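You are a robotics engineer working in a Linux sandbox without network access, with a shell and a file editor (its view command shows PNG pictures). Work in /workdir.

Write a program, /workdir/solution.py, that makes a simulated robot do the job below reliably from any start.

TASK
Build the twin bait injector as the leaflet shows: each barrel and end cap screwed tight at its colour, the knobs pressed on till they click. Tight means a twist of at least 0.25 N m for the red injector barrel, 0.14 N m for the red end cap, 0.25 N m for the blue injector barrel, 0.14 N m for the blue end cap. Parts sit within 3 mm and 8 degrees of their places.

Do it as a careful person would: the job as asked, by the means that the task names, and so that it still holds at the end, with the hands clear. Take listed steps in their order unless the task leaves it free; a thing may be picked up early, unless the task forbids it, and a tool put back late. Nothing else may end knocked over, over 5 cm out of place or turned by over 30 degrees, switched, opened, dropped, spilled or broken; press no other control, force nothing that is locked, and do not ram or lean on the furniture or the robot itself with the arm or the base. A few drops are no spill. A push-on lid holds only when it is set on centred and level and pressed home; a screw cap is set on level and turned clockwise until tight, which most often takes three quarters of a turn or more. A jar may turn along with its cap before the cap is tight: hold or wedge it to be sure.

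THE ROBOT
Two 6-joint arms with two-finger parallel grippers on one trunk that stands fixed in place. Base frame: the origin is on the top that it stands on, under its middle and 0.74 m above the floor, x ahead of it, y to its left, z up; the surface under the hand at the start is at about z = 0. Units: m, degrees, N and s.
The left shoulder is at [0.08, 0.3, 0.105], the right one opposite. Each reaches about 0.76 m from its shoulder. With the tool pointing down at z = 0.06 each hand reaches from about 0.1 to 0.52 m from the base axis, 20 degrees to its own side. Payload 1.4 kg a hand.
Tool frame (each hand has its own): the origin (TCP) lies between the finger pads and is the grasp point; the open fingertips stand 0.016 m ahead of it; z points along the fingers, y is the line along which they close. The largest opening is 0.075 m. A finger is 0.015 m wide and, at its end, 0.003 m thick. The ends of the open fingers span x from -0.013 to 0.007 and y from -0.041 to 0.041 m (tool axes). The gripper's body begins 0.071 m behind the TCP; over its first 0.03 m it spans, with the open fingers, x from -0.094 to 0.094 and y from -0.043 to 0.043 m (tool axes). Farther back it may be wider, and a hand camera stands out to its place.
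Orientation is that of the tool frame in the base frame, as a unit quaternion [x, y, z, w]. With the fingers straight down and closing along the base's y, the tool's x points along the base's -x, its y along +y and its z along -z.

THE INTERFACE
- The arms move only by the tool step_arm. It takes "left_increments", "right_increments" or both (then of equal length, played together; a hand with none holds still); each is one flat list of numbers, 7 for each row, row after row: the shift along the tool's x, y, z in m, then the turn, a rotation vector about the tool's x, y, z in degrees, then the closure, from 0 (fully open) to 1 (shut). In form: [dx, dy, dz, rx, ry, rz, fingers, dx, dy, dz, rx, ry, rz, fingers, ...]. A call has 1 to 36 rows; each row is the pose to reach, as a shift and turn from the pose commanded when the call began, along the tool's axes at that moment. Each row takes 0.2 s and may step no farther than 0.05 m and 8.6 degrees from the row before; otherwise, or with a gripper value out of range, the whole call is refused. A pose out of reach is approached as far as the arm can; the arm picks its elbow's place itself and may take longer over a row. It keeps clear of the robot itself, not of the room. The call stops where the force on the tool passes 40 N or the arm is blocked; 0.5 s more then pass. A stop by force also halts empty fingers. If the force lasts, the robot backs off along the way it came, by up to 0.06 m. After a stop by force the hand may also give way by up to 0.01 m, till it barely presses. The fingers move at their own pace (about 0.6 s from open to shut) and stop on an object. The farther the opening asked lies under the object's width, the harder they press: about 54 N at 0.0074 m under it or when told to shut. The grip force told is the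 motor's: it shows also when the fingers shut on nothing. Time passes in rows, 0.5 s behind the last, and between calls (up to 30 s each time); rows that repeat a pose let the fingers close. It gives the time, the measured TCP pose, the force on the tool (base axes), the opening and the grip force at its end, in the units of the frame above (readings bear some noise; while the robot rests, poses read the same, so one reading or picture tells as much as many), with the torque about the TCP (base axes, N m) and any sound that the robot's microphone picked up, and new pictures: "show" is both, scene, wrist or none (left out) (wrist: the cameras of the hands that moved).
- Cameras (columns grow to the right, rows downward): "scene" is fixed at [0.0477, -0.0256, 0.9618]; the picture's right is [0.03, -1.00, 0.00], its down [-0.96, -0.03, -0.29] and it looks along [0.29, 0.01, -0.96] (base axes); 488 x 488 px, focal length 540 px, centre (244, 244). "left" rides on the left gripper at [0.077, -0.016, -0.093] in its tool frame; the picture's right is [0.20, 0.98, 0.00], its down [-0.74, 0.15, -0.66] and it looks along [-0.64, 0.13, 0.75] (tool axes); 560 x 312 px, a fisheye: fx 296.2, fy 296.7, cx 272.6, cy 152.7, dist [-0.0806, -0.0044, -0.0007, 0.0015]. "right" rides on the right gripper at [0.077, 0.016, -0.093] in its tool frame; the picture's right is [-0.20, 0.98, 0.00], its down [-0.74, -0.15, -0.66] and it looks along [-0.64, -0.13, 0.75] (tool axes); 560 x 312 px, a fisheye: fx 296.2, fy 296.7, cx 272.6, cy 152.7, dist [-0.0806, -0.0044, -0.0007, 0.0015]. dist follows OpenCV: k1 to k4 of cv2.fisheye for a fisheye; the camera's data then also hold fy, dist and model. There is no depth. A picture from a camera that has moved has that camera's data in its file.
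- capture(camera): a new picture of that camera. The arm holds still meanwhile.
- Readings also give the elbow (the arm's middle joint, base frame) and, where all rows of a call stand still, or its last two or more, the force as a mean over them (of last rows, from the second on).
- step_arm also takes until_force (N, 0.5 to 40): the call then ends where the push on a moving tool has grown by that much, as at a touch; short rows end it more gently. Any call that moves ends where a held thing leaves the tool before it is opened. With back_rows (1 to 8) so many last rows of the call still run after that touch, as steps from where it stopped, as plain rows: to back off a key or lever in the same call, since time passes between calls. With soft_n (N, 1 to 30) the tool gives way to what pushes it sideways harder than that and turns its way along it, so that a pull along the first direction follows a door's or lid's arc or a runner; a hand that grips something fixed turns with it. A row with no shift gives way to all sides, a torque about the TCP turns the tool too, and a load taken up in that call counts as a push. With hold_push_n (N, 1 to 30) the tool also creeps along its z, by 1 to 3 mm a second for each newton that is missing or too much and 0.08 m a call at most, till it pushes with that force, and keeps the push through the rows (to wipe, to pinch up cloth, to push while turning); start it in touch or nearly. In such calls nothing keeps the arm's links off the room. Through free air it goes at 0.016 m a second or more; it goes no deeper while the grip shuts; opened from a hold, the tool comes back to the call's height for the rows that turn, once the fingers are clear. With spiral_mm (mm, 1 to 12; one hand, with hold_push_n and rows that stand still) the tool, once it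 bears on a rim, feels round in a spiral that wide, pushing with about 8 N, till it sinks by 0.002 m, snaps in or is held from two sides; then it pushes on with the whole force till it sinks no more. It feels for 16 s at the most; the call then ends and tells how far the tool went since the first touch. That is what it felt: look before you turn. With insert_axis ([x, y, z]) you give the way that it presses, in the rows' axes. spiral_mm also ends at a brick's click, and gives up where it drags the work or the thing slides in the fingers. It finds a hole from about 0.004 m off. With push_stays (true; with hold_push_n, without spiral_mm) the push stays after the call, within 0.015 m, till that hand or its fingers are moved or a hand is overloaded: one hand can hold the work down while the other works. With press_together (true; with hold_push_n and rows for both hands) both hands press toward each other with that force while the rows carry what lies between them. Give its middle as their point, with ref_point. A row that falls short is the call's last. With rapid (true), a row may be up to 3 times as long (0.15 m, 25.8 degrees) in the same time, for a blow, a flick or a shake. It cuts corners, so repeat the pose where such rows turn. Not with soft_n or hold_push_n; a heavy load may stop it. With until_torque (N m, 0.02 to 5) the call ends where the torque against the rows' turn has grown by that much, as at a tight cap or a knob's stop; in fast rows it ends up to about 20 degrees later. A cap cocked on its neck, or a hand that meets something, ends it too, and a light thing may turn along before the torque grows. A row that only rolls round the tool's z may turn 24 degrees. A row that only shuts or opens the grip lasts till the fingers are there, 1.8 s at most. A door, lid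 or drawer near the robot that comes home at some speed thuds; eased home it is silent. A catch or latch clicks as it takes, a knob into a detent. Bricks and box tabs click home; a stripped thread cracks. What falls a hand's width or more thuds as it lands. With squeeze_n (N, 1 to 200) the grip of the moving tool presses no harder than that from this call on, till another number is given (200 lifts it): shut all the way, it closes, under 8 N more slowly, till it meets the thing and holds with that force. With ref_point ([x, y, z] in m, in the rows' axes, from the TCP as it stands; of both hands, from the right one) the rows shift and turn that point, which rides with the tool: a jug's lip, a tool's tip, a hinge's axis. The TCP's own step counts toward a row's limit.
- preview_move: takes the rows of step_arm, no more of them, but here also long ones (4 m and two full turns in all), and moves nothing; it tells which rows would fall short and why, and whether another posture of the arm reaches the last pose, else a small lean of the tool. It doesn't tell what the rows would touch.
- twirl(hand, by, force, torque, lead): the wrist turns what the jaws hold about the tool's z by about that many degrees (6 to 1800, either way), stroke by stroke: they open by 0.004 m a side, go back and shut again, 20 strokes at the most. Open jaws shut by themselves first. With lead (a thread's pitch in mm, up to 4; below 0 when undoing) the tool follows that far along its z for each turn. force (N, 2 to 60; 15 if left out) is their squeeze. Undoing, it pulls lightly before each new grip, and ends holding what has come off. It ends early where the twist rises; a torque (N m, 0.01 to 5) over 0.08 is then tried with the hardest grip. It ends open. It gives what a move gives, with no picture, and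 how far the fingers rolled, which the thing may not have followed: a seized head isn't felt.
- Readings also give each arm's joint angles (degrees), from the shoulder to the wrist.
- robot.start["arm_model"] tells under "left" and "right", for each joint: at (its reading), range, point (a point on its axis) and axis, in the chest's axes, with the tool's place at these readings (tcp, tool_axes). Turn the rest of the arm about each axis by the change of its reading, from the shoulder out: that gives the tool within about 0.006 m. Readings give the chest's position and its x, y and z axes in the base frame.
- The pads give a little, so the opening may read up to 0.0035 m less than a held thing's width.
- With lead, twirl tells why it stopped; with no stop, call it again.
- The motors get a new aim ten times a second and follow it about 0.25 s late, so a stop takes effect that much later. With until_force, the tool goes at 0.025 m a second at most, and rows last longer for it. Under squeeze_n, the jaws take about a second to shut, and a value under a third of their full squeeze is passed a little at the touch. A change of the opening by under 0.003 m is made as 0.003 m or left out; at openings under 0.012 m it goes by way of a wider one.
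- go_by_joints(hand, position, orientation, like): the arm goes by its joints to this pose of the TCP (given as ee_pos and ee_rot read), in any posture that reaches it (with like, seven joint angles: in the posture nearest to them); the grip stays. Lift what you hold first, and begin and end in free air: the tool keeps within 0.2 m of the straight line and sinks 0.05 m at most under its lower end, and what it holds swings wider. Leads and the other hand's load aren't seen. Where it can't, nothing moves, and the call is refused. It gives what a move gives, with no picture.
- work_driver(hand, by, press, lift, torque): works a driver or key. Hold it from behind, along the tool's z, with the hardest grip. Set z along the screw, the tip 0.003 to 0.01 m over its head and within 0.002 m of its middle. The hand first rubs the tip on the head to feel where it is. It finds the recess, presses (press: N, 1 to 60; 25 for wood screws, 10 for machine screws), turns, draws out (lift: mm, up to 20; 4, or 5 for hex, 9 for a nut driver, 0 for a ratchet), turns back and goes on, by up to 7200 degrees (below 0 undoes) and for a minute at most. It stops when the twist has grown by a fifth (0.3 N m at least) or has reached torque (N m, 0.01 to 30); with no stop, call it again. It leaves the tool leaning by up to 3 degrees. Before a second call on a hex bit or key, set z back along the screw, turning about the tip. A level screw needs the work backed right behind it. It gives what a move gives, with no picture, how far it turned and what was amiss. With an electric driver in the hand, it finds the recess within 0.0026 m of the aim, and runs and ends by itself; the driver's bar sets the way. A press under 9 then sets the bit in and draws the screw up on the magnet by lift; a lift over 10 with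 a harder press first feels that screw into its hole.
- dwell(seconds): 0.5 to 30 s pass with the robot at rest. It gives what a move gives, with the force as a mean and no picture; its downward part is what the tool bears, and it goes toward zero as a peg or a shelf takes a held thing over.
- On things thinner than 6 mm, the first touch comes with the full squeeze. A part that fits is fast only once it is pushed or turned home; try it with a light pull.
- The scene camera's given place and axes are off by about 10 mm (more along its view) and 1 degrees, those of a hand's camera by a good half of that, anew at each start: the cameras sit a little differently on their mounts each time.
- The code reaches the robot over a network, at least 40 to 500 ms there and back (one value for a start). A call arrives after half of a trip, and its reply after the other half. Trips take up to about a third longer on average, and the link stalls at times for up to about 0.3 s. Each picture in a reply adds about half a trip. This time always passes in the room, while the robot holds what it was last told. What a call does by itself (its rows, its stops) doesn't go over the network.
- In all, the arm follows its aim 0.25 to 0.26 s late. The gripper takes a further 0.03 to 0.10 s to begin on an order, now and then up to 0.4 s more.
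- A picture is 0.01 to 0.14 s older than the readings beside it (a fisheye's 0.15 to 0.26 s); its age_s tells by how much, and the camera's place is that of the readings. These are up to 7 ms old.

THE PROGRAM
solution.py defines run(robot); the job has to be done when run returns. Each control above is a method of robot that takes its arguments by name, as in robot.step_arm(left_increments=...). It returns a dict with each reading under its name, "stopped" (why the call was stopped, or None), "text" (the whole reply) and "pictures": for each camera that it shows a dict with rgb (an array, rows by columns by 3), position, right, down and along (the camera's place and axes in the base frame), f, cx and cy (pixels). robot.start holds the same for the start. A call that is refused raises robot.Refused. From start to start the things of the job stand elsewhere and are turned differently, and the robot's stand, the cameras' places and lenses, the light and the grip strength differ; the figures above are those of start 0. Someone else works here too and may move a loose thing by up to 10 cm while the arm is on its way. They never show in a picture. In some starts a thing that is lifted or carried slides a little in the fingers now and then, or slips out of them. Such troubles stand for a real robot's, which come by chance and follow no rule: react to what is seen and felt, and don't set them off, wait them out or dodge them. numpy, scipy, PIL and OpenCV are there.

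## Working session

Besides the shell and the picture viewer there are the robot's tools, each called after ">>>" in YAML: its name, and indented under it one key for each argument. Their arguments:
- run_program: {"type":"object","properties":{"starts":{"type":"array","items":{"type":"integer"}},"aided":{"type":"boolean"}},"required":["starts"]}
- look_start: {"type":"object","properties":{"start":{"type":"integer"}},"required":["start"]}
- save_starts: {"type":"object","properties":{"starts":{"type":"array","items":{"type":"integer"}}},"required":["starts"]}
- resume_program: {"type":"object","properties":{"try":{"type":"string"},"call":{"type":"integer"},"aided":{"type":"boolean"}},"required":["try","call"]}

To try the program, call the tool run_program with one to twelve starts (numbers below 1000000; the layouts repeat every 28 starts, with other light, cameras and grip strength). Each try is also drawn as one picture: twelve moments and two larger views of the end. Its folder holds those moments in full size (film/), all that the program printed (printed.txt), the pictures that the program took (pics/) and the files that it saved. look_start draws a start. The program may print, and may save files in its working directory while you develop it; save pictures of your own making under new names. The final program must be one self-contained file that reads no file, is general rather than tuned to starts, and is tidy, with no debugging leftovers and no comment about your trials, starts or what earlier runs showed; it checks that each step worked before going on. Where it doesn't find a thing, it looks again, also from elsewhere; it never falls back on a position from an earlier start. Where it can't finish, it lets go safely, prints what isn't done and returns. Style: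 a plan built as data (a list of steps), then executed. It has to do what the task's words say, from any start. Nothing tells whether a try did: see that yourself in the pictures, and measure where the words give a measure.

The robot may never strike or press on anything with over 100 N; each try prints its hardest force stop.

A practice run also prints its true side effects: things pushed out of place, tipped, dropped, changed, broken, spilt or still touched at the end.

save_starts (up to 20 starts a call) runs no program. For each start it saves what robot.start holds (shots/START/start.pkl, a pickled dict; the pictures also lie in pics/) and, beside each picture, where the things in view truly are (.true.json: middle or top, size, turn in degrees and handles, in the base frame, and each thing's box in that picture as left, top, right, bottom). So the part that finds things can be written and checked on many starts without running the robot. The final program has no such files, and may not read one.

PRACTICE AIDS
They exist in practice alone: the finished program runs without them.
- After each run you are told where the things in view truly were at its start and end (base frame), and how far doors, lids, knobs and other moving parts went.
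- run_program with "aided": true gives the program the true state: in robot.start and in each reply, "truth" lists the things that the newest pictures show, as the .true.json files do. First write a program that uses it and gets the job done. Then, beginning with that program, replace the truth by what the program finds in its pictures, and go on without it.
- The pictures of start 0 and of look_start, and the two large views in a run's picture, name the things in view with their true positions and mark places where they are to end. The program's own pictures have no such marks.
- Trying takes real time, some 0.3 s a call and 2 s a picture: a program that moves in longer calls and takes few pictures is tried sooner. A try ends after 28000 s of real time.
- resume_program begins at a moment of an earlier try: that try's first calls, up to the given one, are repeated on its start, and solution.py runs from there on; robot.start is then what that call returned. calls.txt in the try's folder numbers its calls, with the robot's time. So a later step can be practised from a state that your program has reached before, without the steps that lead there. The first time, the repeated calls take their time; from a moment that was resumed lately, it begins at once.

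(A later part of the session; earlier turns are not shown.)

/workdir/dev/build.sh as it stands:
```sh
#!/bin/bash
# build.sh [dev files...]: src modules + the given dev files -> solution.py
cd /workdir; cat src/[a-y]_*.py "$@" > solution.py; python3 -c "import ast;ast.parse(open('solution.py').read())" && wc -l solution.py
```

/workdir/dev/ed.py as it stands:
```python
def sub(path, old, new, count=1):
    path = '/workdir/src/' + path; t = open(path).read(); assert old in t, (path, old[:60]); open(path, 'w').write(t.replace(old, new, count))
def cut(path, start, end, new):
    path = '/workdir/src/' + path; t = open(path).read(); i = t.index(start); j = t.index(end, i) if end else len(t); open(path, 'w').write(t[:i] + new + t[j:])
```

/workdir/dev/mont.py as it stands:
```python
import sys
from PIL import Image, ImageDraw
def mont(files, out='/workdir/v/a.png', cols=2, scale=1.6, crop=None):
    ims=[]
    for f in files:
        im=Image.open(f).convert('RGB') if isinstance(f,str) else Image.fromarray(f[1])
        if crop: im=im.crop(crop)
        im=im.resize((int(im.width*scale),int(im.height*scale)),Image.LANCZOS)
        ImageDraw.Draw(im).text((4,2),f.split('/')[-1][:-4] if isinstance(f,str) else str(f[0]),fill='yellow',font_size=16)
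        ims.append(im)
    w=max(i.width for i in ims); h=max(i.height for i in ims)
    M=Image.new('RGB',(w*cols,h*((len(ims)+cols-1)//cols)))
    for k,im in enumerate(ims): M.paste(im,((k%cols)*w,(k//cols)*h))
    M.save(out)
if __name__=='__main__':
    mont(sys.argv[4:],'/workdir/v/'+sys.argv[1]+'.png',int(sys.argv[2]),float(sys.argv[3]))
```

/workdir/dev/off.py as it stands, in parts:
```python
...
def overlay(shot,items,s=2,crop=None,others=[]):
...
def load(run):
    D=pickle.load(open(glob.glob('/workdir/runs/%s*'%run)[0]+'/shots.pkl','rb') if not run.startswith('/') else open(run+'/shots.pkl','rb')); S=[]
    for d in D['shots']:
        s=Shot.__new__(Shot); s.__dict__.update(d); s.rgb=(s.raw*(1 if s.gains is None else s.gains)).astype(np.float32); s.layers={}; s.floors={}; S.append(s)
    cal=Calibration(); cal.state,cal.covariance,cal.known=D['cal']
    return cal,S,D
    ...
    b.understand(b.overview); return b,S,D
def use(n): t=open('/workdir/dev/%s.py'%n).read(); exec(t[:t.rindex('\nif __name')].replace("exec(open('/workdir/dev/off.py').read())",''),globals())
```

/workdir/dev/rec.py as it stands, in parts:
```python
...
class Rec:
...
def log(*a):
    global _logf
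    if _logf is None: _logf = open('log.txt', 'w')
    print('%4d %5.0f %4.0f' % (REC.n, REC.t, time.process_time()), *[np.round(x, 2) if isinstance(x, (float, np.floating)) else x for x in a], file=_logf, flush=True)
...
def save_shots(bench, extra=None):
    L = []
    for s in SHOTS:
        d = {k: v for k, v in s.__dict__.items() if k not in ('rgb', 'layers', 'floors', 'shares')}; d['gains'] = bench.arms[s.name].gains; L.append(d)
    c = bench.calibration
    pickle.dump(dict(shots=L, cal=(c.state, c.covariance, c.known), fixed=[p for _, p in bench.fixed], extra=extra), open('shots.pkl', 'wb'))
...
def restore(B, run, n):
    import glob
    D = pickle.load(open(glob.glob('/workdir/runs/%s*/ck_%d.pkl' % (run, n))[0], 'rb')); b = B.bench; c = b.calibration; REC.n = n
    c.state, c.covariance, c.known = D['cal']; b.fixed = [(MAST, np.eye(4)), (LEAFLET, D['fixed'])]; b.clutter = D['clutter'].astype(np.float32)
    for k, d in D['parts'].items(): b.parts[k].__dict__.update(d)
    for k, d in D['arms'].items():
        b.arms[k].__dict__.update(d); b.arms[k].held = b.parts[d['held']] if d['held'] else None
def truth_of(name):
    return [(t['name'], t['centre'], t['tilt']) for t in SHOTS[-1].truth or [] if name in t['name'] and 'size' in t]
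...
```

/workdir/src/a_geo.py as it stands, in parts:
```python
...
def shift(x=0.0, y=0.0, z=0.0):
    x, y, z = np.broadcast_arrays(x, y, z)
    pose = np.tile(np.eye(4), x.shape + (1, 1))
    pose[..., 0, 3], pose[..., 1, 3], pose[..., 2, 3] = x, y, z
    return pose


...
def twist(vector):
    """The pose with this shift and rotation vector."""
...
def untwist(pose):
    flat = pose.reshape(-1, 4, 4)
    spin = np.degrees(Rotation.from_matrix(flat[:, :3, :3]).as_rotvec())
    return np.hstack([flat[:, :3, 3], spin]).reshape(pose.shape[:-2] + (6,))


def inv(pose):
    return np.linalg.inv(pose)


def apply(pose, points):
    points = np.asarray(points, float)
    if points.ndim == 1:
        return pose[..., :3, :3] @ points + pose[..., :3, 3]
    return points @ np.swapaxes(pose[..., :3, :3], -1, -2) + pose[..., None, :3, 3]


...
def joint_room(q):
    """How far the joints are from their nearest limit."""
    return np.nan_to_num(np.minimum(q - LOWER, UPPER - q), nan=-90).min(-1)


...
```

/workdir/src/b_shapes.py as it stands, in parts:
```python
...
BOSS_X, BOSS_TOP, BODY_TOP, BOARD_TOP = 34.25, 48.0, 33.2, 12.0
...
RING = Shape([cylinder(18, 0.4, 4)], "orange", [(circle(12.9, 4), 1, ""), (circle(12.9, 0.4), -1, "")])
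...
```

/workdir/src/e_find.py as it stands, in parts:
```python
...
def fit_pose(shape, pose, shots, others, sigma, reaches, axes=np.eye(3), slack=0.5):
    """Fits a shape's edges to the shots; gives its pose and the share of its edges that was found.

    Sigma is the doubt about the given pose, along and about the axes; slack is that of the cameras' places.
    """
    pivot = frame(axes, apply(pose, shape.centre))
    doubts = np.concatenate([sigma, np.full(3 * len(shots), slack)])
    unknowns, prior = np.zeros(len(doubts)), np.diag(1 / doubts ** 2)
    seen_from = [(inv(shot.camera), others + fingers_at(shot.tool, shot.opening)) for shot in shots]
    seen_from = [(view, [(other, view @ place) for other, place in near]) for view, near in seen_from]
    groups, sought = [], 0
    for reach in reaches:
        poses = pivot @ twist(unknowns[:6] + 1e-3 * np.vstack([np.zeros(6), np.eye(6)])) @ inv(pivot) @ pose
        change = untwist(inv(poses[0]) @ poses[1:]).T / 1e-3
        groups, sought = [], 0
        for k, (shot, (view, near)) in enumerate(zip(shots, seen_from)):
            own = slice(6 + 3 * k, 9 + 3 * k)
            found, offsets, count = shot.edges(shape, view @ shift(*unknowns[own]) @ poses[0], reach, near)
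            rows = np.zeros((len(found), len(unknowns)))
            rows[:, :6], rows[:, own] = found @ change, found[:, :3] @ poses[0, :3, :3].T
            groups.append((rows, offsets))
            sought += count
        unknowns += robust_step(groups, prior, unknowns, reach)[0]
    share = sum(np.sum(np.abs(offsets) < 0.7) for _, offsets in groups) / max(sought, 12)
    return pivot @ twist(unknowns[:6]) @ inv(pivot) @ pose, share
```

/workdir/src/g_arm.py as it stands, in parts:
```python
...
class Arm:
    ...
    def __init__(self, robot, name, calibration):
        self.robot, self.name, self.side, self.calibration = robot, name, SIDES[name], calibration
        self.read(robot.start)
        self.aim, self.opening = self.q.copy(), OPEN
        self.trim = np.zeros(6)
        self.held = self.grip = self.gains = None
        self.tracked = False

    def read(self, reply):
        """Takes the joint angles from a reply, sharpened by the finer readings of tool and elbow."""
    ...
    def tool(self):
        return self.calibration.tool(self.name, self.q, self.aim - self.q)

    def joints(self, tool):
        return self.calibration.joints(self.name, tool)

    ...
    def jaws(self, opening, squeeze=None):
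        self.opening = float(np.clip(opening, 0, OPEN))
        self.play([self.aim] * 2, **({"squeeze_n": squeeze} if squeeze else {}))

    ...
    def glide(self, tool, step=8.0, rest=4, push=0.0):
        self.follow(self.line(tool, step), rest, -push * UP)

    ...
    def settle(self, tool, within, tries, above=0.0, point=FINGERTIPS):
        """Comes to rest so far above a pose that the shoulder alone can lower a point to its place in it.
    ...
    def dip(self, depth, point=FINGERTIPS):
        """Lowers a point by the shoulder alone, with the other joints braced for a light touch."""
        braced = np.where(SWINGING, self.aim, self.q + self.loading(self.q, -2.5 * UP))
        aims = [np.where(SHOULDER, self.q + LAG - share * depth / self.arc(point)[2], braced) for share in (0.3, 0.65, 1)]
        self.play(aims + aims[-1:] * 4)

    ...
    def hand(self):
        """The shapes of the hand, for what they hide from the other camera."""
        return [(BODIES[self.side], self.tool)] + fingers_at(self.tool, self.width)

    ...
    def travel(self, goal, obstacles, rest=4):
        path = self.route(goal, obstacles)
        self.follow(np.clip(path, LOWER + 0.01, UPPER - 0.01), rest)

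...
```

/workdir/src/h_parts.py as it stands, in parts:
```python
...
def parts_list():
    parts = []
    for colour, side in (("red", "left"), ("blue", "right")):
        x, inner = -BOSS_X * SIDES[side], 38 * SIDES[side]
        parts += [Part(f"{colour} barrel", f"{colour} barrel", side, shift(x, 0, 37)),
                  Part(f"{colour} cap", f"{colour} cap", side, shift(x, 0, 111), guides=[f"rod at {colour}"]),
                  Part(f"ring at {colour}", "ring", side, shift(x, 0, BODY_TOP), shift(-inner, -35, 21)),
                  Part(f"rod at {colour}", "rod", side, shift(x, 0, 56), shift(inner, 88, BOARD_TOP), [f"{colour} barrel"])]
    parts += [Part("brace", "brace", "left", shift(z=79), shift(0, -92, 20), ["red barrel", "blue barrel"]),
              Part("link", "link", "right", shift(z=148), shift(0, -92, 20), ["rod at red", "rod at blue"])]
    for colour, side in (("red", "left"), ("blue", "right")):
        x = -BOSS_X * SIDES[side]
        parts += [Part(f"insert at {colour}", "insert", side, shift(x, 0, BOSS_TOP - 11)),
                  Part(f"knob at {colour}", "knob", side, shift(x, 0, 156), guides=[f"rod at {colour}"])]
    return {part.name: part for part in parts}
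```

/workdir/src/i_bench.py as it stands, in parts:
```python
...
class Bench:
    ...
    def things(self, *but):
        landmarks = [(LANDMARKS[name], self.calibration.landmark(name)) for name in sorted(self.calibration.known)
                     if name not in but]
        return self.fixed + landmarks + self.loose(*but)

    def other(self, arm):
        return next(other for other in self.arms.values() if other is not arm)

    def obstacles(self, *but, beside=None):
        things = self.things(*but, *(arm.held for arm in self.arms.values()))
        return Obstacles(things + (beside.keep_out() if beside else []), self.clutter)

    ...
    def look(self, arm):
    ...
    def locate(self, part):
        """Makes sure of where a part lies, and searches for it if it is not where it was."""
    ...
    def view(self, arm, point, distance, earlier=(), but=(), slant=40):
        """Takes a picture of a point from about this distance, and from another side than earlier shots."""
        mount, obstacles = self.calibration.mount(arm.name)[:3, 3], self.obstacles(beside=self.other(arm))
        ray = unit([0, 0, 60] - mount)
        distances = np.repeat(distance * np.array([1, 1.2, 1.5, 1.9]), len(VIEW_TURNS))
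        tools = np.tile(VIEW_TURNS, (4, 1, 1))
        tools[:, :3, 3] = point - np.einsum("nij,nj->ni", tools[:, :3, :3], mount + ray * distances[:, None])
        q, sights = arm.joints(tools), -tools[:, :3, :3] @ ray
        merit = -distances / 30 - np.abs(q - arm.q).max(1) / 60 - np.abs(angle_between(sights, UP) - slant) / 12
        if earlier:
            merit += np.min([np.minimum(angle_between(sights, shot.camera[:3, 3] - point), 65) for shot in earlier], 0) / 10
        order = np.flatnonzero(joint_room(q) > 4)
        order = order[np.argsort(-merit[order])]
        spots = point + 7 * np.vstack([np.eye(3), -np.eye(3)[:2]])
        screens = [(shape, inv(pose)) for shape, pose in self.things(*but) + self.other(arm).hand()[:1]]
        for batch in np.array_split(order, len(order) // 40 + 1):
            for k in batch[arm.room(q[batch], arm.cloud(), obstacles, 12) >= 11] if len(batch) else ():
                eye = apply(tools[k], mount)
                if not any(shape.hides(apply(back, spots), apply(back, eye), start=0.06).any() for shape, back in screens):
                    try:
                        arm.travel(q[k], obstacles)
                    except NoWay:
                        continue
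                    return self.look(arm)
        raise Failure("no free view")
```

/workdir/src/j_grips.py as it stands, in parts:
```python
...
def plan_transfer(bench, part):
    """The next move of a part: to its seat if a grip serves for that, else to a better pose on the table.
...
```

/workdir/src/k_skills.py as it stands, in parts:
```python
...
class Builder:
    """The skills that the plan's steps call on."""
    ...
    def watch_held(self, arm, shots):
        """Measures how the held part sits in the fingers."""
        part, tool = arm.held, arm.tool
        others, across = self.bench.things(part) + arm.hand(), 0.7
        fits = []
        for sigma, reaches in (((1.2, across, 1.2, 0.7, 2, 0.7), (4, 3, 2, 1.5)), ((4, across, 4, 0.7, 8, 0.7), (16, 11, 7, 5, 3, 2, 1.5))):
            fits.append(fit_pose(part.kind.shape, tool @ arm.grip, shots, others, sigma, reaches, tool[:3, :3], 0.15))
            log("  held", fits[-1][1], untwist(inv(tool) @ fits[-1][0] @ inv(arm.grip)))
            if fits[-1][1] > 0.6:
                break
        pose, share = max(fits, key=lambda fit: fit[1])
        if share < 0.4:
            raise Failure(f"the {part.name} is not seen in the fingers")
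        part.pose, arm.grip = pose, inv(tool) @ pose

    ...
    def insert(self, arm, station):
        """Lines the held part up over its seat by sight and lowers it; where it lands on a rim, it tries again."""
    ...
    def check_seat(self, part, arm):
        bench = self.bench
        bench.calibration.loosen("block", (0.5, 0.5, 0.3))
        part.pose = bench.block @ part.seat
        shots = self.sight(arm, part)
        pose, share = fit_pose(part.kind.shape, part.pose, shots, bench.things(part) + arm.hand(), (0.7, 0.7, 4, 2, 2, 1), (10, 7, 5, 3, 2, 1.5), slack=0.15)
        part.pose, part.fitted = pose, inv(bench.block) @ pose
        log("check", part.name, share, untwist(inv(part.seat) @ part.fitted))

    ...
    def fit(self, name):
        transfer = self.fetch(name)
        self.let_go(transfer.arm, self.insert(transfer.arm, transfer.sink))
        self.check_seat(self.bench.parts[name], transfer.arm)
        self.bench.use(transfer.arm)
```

View /workdir/v/a.png

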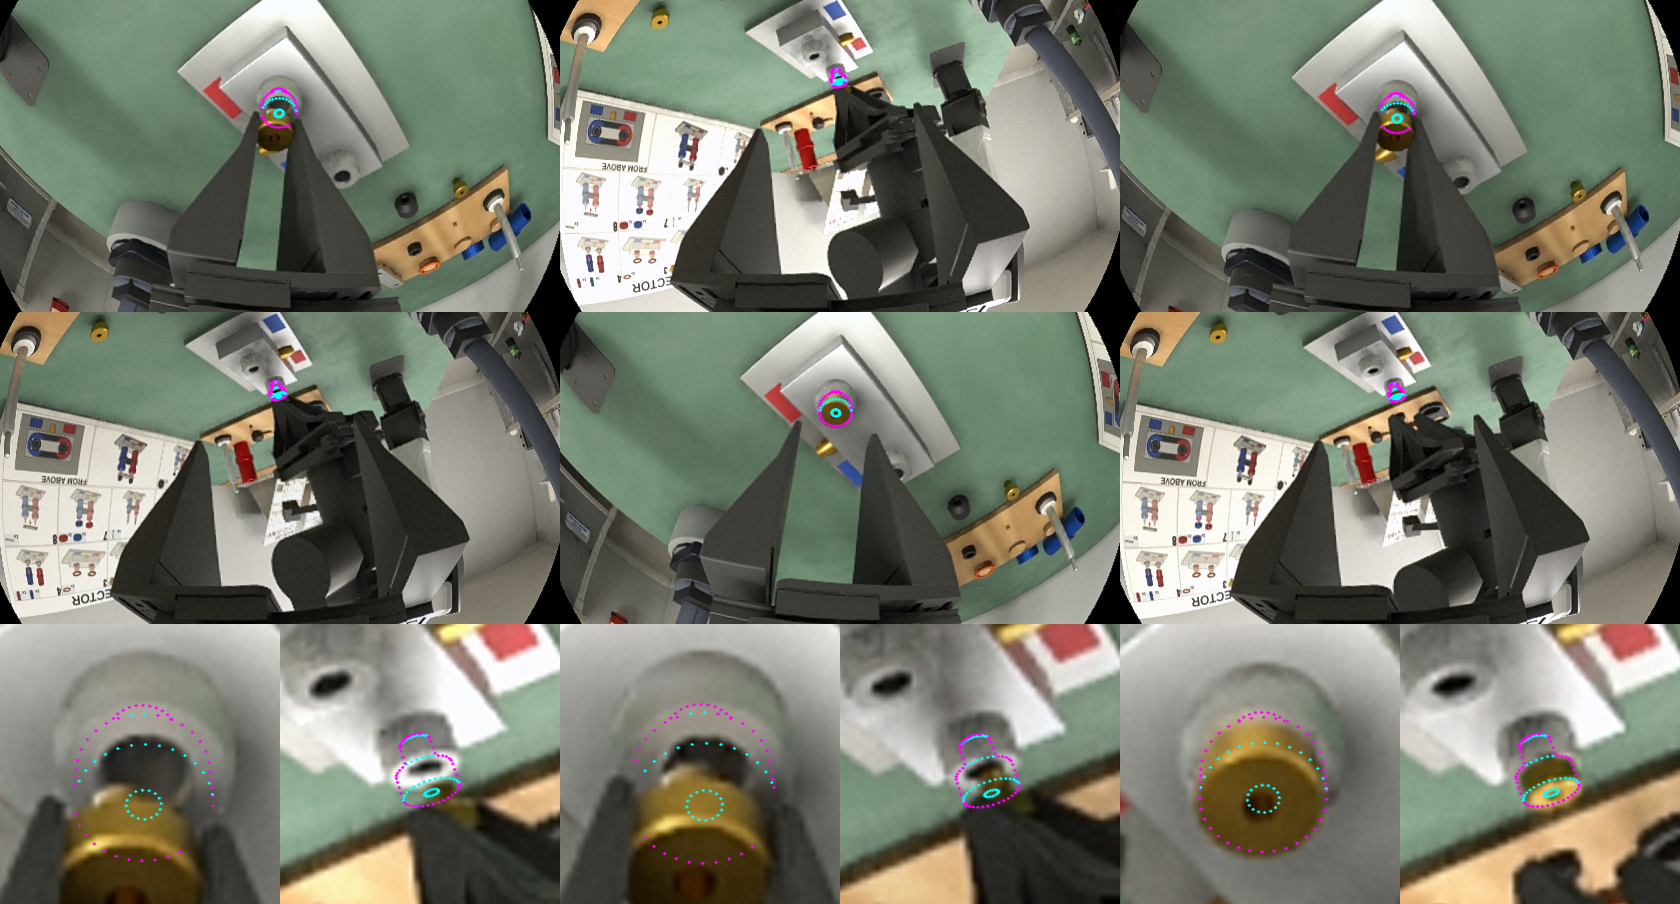

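```bash
cd /workdir && python3 - <<'EOF'
import sys; sys.path.insert(0,'dev')
from ed import *
sub('g_arm.py', "self.trim = np.zeros(6)", "self.trim = np.array([0.13, 0, -0.3, 0, -0.05, 0.04])")
sub('h_parts.py', "shift(x, 0, BOSS_TOP - 11)", "shift(x, 0, 37.8)")
sub('i_bench.py', '''        spots = point + 7 * np.vstack([np.eye(3), -np.eye(3)[:2]])
''', '''        spots = point + 6 * np.vstack([np.eye(3), -np.eye(3)[:2]])
''')
sub('i_bench.py', "self.things(*but) + self.other(arm).hand()[:1]]", "self.things(*but) + self.other(arm).hand()]")
sub('i_bench.py', '''        order = np.flatnonzero(joint_room(q) > 4)
''', '''        if self.other(arm).held:
            merit -= 6 * np.abs(sights @ self.other(arm).tool[:3, 1]) ** 2
        order = np.flatnonzero(joint_room(q) > 4)
''')
sub('i_bench.py', "apply(back, eye), start=0.06).any() for shape, back in screens)", "apply(back, eye), start=0.06).sum() > 1 for shape, back in screens)")
sub('e_find.py', "    return pivot @ twist(unknowns[:6]) @ inv(pivot) @ pose, share", '''    return pivot @ twist(unknowns[:6]) @ inv(pivot) @ pose, share


def refit_pose(shape, pose, shots, others, sigma, axes=np.eye(3)):
    """Fits a shape that should be about where it was; only if that fails does it look farther."""
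    near = fit_pose(shape, pose, shots, others, sigma, (3, 3, 2, 1.5), axes, 0.15)
    if near[1] > 0.65:
        return near
    wider = [fit_pose(shape, pose, shots, others, np.multiply(sigma, 3), reaches, axes, 0.15)
             for reaches in ((7, 5, 3, 2, 1.5), (18, 12, 8, 5, 3, 2, 1.5))]
    return max([near] + wider, key=lambda fit: fit[1])''')
cut('k_skills.py', "        others, across = self", "        if share < 0.4:", '''        pose, share = refit_pose(part.kind.shape, tool @ arm.grip, shots, self.bench.things(part) + arm.hand(),
                                 (1.3, 0.5, 1.3, 0.5, 2.5, 0.5), tool[:3, :3])
        log("  held", share, untwist(inv(arm.grip) @ inv(tool) @ pose))
''')
sub('k_skills.py', "fit_pose(part.kind.shape, part.pose, shots, bench.things(part) + arm.hand(), (0.7, 0.7, 4, 2, 2, 1), (10, 7, 5, 3, 2, 1.5), slack=0.15)", "refit_pose(part.kind.shape, part.pose, shots, bench.things(part) + arm.hand(), (0.7, 0.7, 2, 2, 2, 1))")
EOF
cat >> dev/rec.py <<'EOF'
def resumed(robot, run, n):
    global REC
    REC = Rec(robot); B = Builder(REC); restore(B, run, n); return B, B.bench
EOF
cat > dev/e12.py <<'EOF'
def run(robot):
    B, b = resumed(robot, '018_start24', 122)
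    try:
        p = b.parts['ring at red']; b.locate(p); t = plan_transfer(b, p); a = t.arm; tool = t.start @ inv(t.grip); a.opening = t.opening
        a.travel(a.joints(shift(z=35) @ tool), b.obstacles()); b.look(a); a.glide(shift(z=6) @ tool, rest=0); a.settle(tool, .6, 4)
        for sq in (5, 10, 20, 50):
            a.jaws(0, sq); log(sq, a.width, a.reply['left_grasp_force']); a.jaws(0, sq); log(sq, a.width, a.reply['left_grasp_force'])
        b.look(a); a.jaws(50); a.jaws(0, 15); log(a.width)
        for k in range(6):
            a.dip(-2.5) if 0 else a.glide(shift(z=3 * k + 3) @ tool, step=3); log(a.width, a.reply['left_grasp_force'], untwist(inv(tool) @ a.tool), a.reply['left_force']); b.look(a); log(truth_of('ring'))
    except Exception: log(traceback.format_exc())
    save_shots(b)
EOF
dev/build.sh dev/rec.py dev/e12.py
```

```text
2056 solution.py
```

>>> resume_program:
  try: "018_start24"
  call: 122
  aided: true

```text
start 24: the program ran to its end; ended at 343 s after 25 calls; force stops 0; side effects: twin seal red is still touched; picture: runs/019_start24/film.png
truly, at the start (base frame, m): blending block middle [0.288, 0.044, 0.024], turned -152.0 degrees; nozzle insert middle [0.24, 0.371, 0.01], turned -84.0 degrees; seal ring middle [0.274, 0.301, 0.023], turned -90.0 degrees; plunger rod middle [0.397, 0.225, 0.067], turned -90.0 degrees; barrel brace middle [0.217, 0.264, 0.024], turned -90.0 degrees; nozzle insert middle [0.31, -0.145, 0.01], turned 46.0 degrees; seal ring middle [0.236, -0.294, 0.023], turned -86.0 degrees; plunger rod middle [0.354, -0.21, 0.067], turned -86.0 degrees; link bar middle [0.177, -0.259, 0.024], turned -86.0 degrees; red injector barrel middle [0.397, 0.301, 0.055], turned -90.0 degrees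; red end cap middle [0.313, 0.367, 0.008], turned 126.0 degrees; push knob middle [0.342, 0.266, 0.023], turned 98.0 degrees; blue injector barrel middle [0.38, -0.304, 0.031], turned -167.0 degrees; blue end cap middle [0.312, -0.34, 0.015], turned -160.0 degrees; push knob middle [0.249, -0.124, 0.012], turned 174.0 degrees; injector parts board middle [0.309, 0.263, 0.012], turned -90.0 degrees
truly, at the end (base frame, m): blending block middle [0.229, 0.026, 0.024], turned -90.0 degrees; nozzle insert middle [0.228, 0.061, 0.048], turned 119.0 degrees; seal ring middle [0.272, 0.295, 0.025], turned -92.0 degrees; plunger rod middle [0.397, 0.224, 0.067], turned -90.0 degrees; barrel brace middle [0.217, 0.262, 0.024], turned -90.0 degrees; nozzle insert middle [0.228, -0.007, 0.048], turned 60.0 degrees; seal ring middle [0.236, -0.294, 0.023], turned -86.0 degrees; plunger rod middle [0.354, -0.21, 0.067], turned -86.0 degrees; link bar middle [0.177, -0.259, 0.024], turned -86.0 degrees; red injector barrel middle [0.396, 0.3, 0.054], turned -90.0 degrees; red end cap middle [0.313, 0.367, 0.008], turned 126.0 degrees; push knob middle [0.342, 0.265, 0.022], turned 99.0 degrees; blue injector barrel middle [0.38, -0.304, 0.031], turned -167.0 degrees; blue end cap middle [0.312, -0.34, 0.015], turned -160.0 degrees; push knob middle [0.249, -0.124, 0.012], turned 174.0 degrees; injector parts board middle [0.309, 0.261, 0.012], turned -90.0 degrees
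```

```bash
cd /workdir && cut -c1-220 runs/019_start24/log.txt | grep -v "\^\^\|File"; cat > dev/vs.py <<'EOF'
# vs.py run first last [zoom]: montage of the shots between these call numbers
exec(open('/workdir/dev/off.py').read())
cal,S,D=load(sys.argv[1]); a,b=int(sys.argv[2]),int(sys.argv[3]); ims=[]
for s in S:
    if a<=s.n<=b:
        im=np.clip(s.rgb,0,255).astype(np.uint8)
        if len(sys.argv)>4: im=cv2.resize(im[40:196,130:410],None,fx=2,fy=2,interpolation=cv2.INTER_CUBIC)
        im=np.ascontiguousarray(im); cv2.putText(im,'%d %s'%(s.n,s.name[0]),(5,18),0,.6,(255,255,0),2); ims.append(im)
ims=ims[:12]; ims+=[ims[0]*0]*(-len(ims)%3)
cv2.imwrite('/workdir/v/a.png',np.vstack([np.hstack(ims[i:i+3]) for i in range(0,len(ims),3)])[...,::-1])
EOF
python3 dev/vs.py 019_start24 129 143 z
```

```text
 125   302    2   look {'block': 0.97, 'left board': 0.96} [224.29  25.4  -90.03]
 127   308    3   look {'left board': 0.98} [224.28  25.38 -90.02]
 127   308    3 inspect ring at red 2 0.82 0 [269.9  301.48  21.36] 0.2 36.93
 129   313    4   look {'left board': 1.0} [224.28  25.38 -90.02]
 131   319    4   settle [ 0.49  0.57 -0.54] [ 0.06 -0.14 -0.32  0.03  0.04  0.11]
 132   322    4 5 35.3 7.5
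 133   323    4 5 35.3 7.2
 134   324    4 10 35.3 7.6
 135   325    4 10 35.3 7.5
 136   326    4 20 35.0 16.2
 137   327    4 20 35.0 16.1
 138   328    4 50 34.6 46.1
 139   330    4 50 34.6 45.8
 140   330    4   look {'left board': 0.98} [224.28  25.38 -90.02]
 142   334    4 35.0
 143   337    4 33.4 10.7 [ 0.84 -0.54 -3.25  0.01  0.1   0.1 ] [1.4, 0.1, -0.9]
 144   337    4   look {'left board': 1.0} [224.3   25.37 -90.02]
 144   337    4 [('seal ring', [0.273, 0.301, 0.024], 2), ('seal ring', [0.236, -0.294, 0.023], 0)]
 145   340    4 35.0 19.4 [ 1.1  -0.22 -5.97  0.    0.12  0.02] [0.1, -0.2, -2.1]
 146   340    4   look {'left board': 1.0} [224.3   25.38 -90.02]
 146   340    4 [('seal ring', [0.273, 0.301, 0.024], 2), ('seal ring', [0.236, -0.294, 0.023], 0)]
 147   343    4 Traceback (most recent call last):
    a.dip(-2.5) if 0 else a.glide(shift(z=3 * k + 3) @ tool, step=3); log(a.width, a.reply['left_grasp_force'], untwist(inv(tool) @ a.tool), a.reply['left_force']); b.look(a); log(truth_of('ring'))
    self.follow(self.line(tool, step), rest, -push * UP)
    self.play(aims + aims[-1:] * rest)
    q0, a0, t0 = self.q.copy(), self.aim.copy(), REC.t; _play(self, aims, **o)
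    raise Failure(f"the {self.name} arm was stopped: {self.reply['stopped']}")
<run_path>.Failure: the left arm was stopped: stopped in row 7 (left hand): the held thing left the tool; the commanded pose is now the measured one
```

View /workdir/v/a.png

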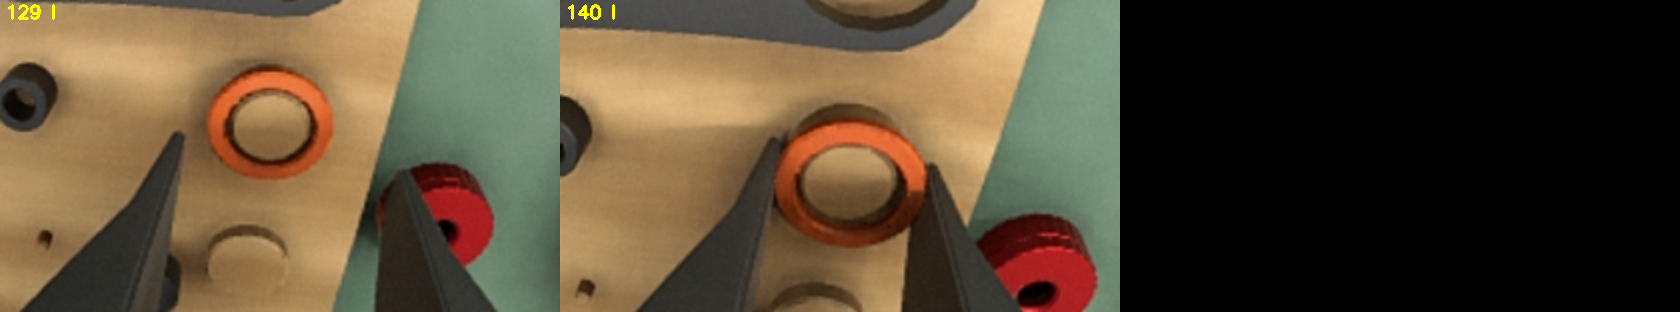

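```bash
cd /workdir && cat > /tmp/a.py <<'EOF'
exec(open('/workdir/dev/off.py').read())
cal,S,D=load('019_start24')
ims=[cv2.resize(np.clip(s.rgb,0,255).astype(np.uint8)[80:190,200:340],None,fx=4,fy=4,interpolation=cv2.INTER_CUBIC) for s in S if s.n in (140,144,146)]
ims2=[overlay(s,[(RING,shift(269.9,301.5,21.3))],5,220)[:,:440] for s in S if s.n in (125,127)]
f=sorted(glob.glob('/workdir/runs/019_start24/film/*')); print(f)
cv2.imwrite('/workdir/v/a.png',np.vstack([np.hstack(ims),np.hstack(ims2+[np.zeros((440,800,3),np.uint8)])])[...,::-1])
EOF
python3 /tmp/a.py; tail -8 runs/019_start24/calls.txt | cut -c1-300
```

```text
['/workdir/runs/019_start24/film/00_0s.png', '/workdir/runs/019_start24/film/01_17s.png', '/workdir/runs/019_start24/film/02_40s.png', '/workdir/runs/019_start24/film/03_52s.png', '/workdir/runs/019_start24/film/04_73s.png', '/workdir/runs/019_start24/film/05_94s.png', '/workdir/runs/019_start24/film/06_139s.png', '/workdir/runs/019_start24/film/07_176s.png', '/workdir/runs/019_start24/film/08_215s.png', '/workdir/runs/019_start24/film/09_245s.png', '/workdir/runs/019_start24/film/10_294s.png', '/workdir/runs/019_start24/film/11_343s.png']
140 330.0 s capture
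141 331.6 s step_arm
142 333.9 s step_arm
143 336.7 s step_arm
144 336.9 s capture
145 339.6 s step_arm
146 339.9 s capture
147 343.3 s step_arm
```

View /workdir/v/a.png

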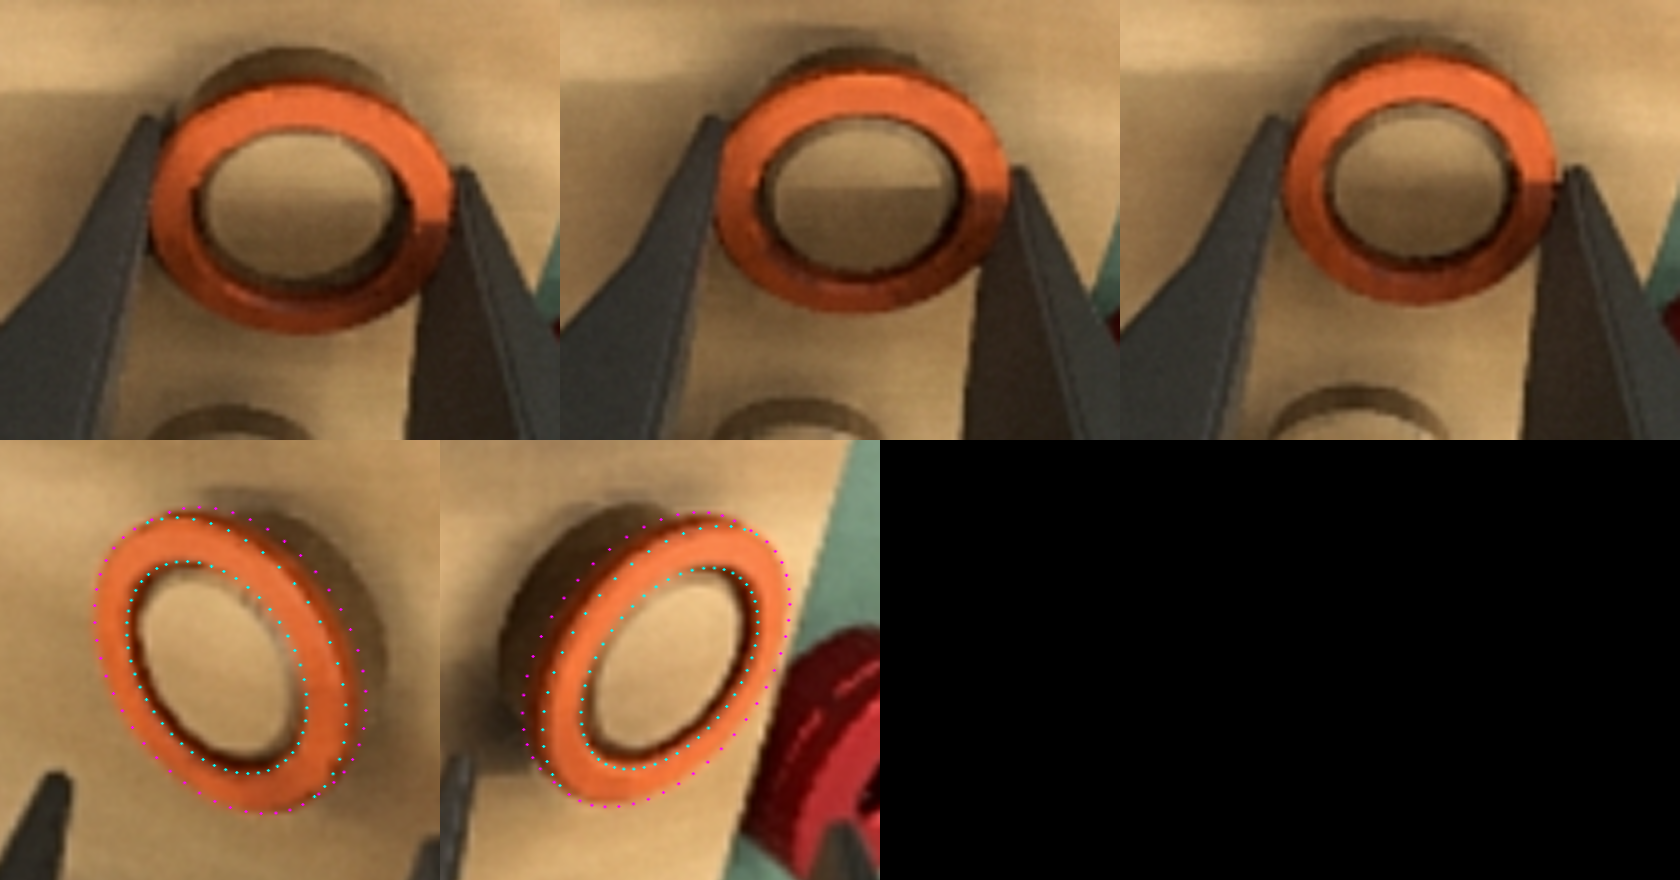

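```bash
cd /workdir && cat > dev/e12.py <<'EOF'
def run(robot):
    B, b = resumed(robot, '018_start24', 122)
    try:
        p = b.parts['ring at red']; b.locate(p); t = plan_transfer(b, p); a = t.arm; tool = shift(z=3.8) @ t.start @ inv(t.grip); a.opening = t.opening
        a.travel(a.joints(shift(z=35) @ tool), b.obstacles()); b.look(a); a.glide(shift(z=6) @ tool, rest=0); a.settle(tool, .6, 4); b.look(a)
        def L(*x): log(*x, a.width, a.reply['left_grasp_force'], untwist(inv(tool) @ a.tool)[:3])
        for op in (38, 34.5, 38, 33.5):
            a.jaws(op); L('open', op)
        b.look(a); a.glide(shift(z=25) @ tool, step=3); L('up'); b.look(a); log(truth_of('ring'))
        for op in (30, 26):
            a.jaws(op); L('open', op); b.look(a)
        for sq in (1, 2, 4, 8):
            a.jaws(0, sq); L('sq', sq); b.look(a)
        for op in (30, 34):
            a.jaws(op); L('open', op); b.look(a); log(truth_of('ring'))
    except Exception: log(traceback.format_exc())
    save_shots(b)
EOF
dev/build.sh dev/rec.py dev/e12.py
```

```text
2061 solution.py
```

>>> resume_program:
  try: "018_start24"
  call: 122
  aided: true

```text
start 24: the program ran to its end; ended at 330 s after 14 calls; force stops 0; side effects: twin seal red is still touched; picture: runs/020_start24/film.png
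truly, at the start (base frame, m): blending block middle [0.288, 0.044, 0.024], turned -152.0 degrees; nozzle insert middle [0.24, 0.371, 0.01], turned -84.0 degrees; seal ring middle [0.274, 0.301, 0.023], turned -90.0 degrees; plunger rod middle [0.397, 0.225, 0.067], turned -90.0 degrees; barrel brace middle [0.217, 0.264, 0.024], turned -90.0 degrees; nozzle insert middle [0.31, -0.145, 0.01], turned 46.0 degrees; seal ring middle [0.236, -0.294, 0.023], turned -86.0 degrees; plunger rod middle [0.354, -0.21, 0.067], turned -86.0 degrees; link bar middle [0.177, -0.259, 0.024], turned -86.0 degrees; red injector barrel middle [0.397, 0.301, 0.055], turned -90.0 degrees; red end cap middle [0.313, 0.367, 0.008], turned 126.0 degrees; push knob middle [0.342, 0.266, 0.023], turned 98.0 degrees; blue injector barrel middle [0.38, -0.304, 0.031], turned -167.0 degrees; blue end cap middle [0.312, -0.34, 0.015], turned -160.0 degrees; push knob middle [0.249, -0.124, 0.012], turned 174.0 degrees; injector parts board middle [0.309, 0.263, 0.012], turned -90.0 degrees
truly, at the end (base frame, m): blending block middle [0.229, 0.026, 0.024], turned -90.0 degrees; nozzle insert middle [0.228, 0.061, 0.048], turned 119.0 degrees; seal ring middle [0.274, 0.302, 0.023], turned -90.0 degrees; plunger rod middle [0.397, 0.225, 0.067], turned -90.0 degrees; barrel brace middle [0.217, 0.264, 0.024], turned -90.0 degrees; nozzle insert middle [0.228, -0.007, 0.048], turned 60.0 degrees; seal ring middle [0.236, -0.294, 0.023], turned -86.0 degrees; plunger rod middle [0.354, -0.21, 0.067], turned -86.0 degrees; link bar middle [0.177, -0.259, 0.024], turned -86.0 degrees; red injector barrel middle [0.397, 0.301, 0.055], turned -90.0 degrees; red end cap middle [0.313, 0.367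, 0.008], turned 126.0 degrees; push knob middle [0.342, 0.266, 0.023], turned 98.0 degrees; blue injector barrel middle [0.38, -0.304, 0.031], turned -167.0 degrees; blue end cap middle [0.312, -0.34, 0.015], turned -160.0 degrees; push knob middle [0.249, -0.124, 0.012], turned 174.0 degrees; injector parts board middle [0.309, 0.263, 0.012], turned -90.0 degrees
```

```bash
cd /workdir && cut -c1-220 runs/020_start24/log.txt | grep -v "\^\^\|File\|look {"; python3 dev/vs.py 020_start24 130 190 z
```

```text
 127   308    3 inspect ring at red 2 0.83 0 [269.99 301.47  21.36] 0.35 35.02
 131   319    4   settle [ 0.89  0.96 -0.28] [ 0.03 -0.12 -0.3   0.04  0.03  0.13]
 132   322    4   settle [ 1.33 -0.21 -0.98] [ 0.12 -0.23 -0.29  0.14 -0.06  0.09]
 133   325    4   settle [-0.37 -0.03  0.94] [ 0.12 -0.25 -0.19  0.01 -0.06  0.09]
 135   328    4 open 38 37.6 0.0 [-1.04  0.3  -0.52]
 136   330    4 Traceback (most recent call last):
    a.jaws(op); L('open', op)
    self.play([self.aim] * 2, **({"squeeze_n": squeeze} if squeeze else {}))
    q0, a0, t0 = self.q.copy(), self.aim.copy(), REC.t; _play(self, aims, **o)
    raise Failure(f"the {self.name} arm was stopped: {self.reply['stopped']}")
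<run_path>.Failure: the left arm was stopped: stopped in row 2 (left hand): the held thing left the tool; the commanded pose is now the measured one
```

View /workdir/v/a.png

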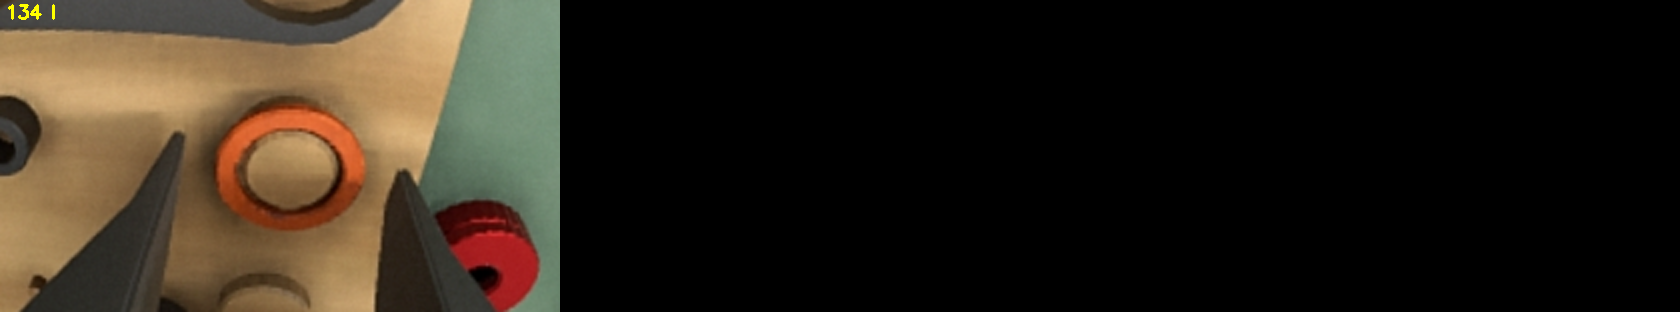

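```bash
cd /workdir && cat > dev/e12.py <<'EOF'
def run(robot):
    B, b = resumed(robot, '018_start24', 122)
    def T(f, *x, **k):
        try: f(*x, **k)
        except Failure as e: log('   STOP', str(e)[25:90])
    try:
        p = b.parts['ring at red']; b.locate(p); t = plan_transfer(b, p); a = t.arm; tool = shift(z=3.5) @ t.start @ inv(t.grip); a.opening = t.opening
        a.travel(a.joints(shift(z=35) @ tool), b.obstacles()); b.look(a); a.glide(shift(z=6) @ tool, rest=0); a.settle(tool, .6, 4)
        def L(*x): log(*x, a.width, a.reply['left_grasp_force'], untwist(inv(tool) @ a.tool)[:3])
        for op in (38, 34.5, 34.5, 38, 33.5, 33.5):
            T(a.jaws, op); L('open', op)
        b.look(a); T(a.glide, shift(z=25) @ tool, step=3); L('up'); b.look(a); log(truth_of('ring'))
        T(a.settle, shift(z=25) @ tool, .1, 2)
        for op in (30, 26):
            T(a.jaws, op); L('open', op); b.look(a)
        for sq in (1, 2, 4, 8):
            T(a.jaws, 0, sq); L('sq', sq); b.look(a)
        for op in (30, 34):
            T(a.jaws, op); L('open', op); b.look(a); log(truth_of('ring'))
    except Exception: log(traceback.format_exc())
    save_shots(b)
EOF
dev/build.sh dev/rec.py dev/e12.py
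```

```text
2065 solution.py
```

>>> resume_program:
  try: "018_start24"
  call: 122
  aided: true

```text
start 24: the program ran to its end; ended at 360 s after 39 calls; force stops 0; side effects: none; picture: runs/021_start24/film.png
truly, at the start (base frame, m): blending block middle [0.288, 0.044, 0.024], turned -152.0 degrees; nozzle insert middle [0.24, 0.371, 0.01], turned -84.0 degrees; seal ring middle [0.274, 0.301, 0.023], turned -90.0 degrees; plunger rod middle [0.397, 0.225, 0.067], turned -90.0 degrees; barrel brace middle [0.217, 0.264, 0.024], turned -90.0 degrees; nozzle insert middle [0.31, -0.145, 0.01], turned 46.0 degrees; seal ring middle [0.236, -0.294, 0.023], turned -86.0 degrees; plunger rod middle [0.354, -0.21, 0.067], turned -86.0 degrees; link bar middle [0.177, -0.259, 0.024], turned -86.0 degrees; red injector barrel middle [0.397, 0.301, 0.055], turned -90.0 degrees; red end cap middle [0.313, 0.367, 0.008], turned 126.0 degrees; push knob middle [0.342, 0.266, 0.023], turned 98.0 degrees; blue injector barrel middle [0.38, -0.304, 0.031], turned -167.0 degrees; blue end cap middle [0.312, -0.34, 0.015], turned -160.0 degrees; push knob middle [0.249, -0.124, 0.012], turned 174.0 degrees; injector parts board middle [0.309, 0.263, 0.012], turned -90.0 degrees
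truly, at the end (base frame, m): blending block middle [0.229, 0.026, 0.024], turned -90.0 degrees; nozzle insert middle [0.228, 0.061, 0.048], turned 119.0 degrees; seal ring middle [0.274, 0.301, 0.023], turned -89.0 degrees; plunger rod middle [0.397, 0.225, 0.067], turned -90.0 degrees; barrel brace middle [0.217, 0.264, 0.024], turned -90.0 degrees; nozzle insert middle [0.228, -0.007, 0.048], turned 60.0 degrees; seal ring middle [0.236, -0.294, 0.023], turned -86.0 degrees; plunger rod middle [0.354, -0.21, 0.067], turned -86.0 degrees; link bar middle [0.177, -0.259, 0.024], turned -86.0 degrees; red injector barrel middle [0.397, 0.301, 0.055], turned -90.0 degrees; red end cap middle [0.313, 0.367, 0.008], turned 126.0 degrees; push knob middle [0.342, 0.266, 0.023], turned 98.0 degrees; blue injector barrel middle [0.38, -0.304, 0.031], turned -167.0 degrees; blue end cap middle [0.312, -0.34, 0.015], turned -160.0 degrees; push knob middle [0.249, -0.124, 0.012], turned 174.0 degrees; injector parts board middle [0.309, 0.263, 0.012], turned -90.0 degrees
```

```bash
cd /workdir && cut -c1-220 runs/021_start24/log.txt | grep -v "\^\^\|File\|look {"; python3 dev/vs.py 021_start24 130 190 z
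```

```text
 127   308    3 inspect ring at red 2 0.82 0 [269.79 301.47  21.46] 0.51 5.64
 131   318    3   settle [ 0.61  0.55 -0.1 ] [ 0.09 -0.12 -0.29  0.   -0.01  0.08]
 132   322    3   settle [ 1.24  0.53 -1.03] [ 0.09 -0.17 -0.33  0.15 -0.01  0.08]
 133   325    3   settle [0.33 0.78 0.9 ] [ 0.09 -0.22 -0.19  0.05 -0.01  0.08]
 134   328    3   settle [0.17 0.15 0.49] [ 0.13 -0.22 -0.19  0.05 -0.06  0.13]
 135   330    3 open 38 37.6 0.1 [-0.52 -0.11 -0.2 ]
 136   332    3    STOP  stopped in row 2 (left hand): the held thing left the tool; the 
 136   332    3 open 34.5 34.6 58.7 [-0.8   0.37 -0.41]
 137   333    3 open 34.5 34.6 57.8 [-0.88  0.24 -0.41]
 138   334    3 open 38 37.6 0.0 [-0.98 -0.2  -0.29]
 139   336    3 open 33.5 35.0 15.5 [-0.98 -0.2  -0.29]
 140   337    3 open 33.5 35.0 15.8 [-0.98 -0.2  -0.29]
 142   339    3    STOP  stopped in row 4 (left hand): the held thing left the tool; the 
 142   339    3 up 32.7 0.0 [ -0.44  -0.38 -11.31]
 143   339    4 [('seal ring', [0.274, 0.301, 0.023], 0)]
 144   343    4   settle [0.04 0.35 0.15] [ 0.03 -0.23 -0.17  0.03 -0.01  0.07]
 145   346    4   settle [ 0.14 -0.18 -0.44] [ 0.08 -0.23 -0.17  0.03 -0.04  0.07]
 146   347    4 open 30 29.6 0.1 [ -0.29   0.23 -24.61]
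 148   349    4 open 26 26.6 0.1 [ -0.4    0.23 -24.71]
 150   352    4 sq 1 0.0 23.5 [ -0.54   0.33 -24.83]
 152   353    4 sq 2 0.0 23.7 [ -0.52   0.33 -24.73]
 154   355    4 sq 4 0.0 23.5 [ -0.63   0.32 -24.83]
 156   356    4 sq 8 0.0 23.3 [ -0.9    0.34 -24.76]
 158   358    4 open 30 30.0 0.1 [ -0.68   0.55 -24.81]
 159   358    4 [('seal ring', [0.274, 0.301, 0.023], 0)]
 160   360    4 open 34 33.8 0.0 [ -1.     0.63 -24.96]
 161   360    4 [('seal ring', [0.274, 0.301, 0.023], 0)]
```

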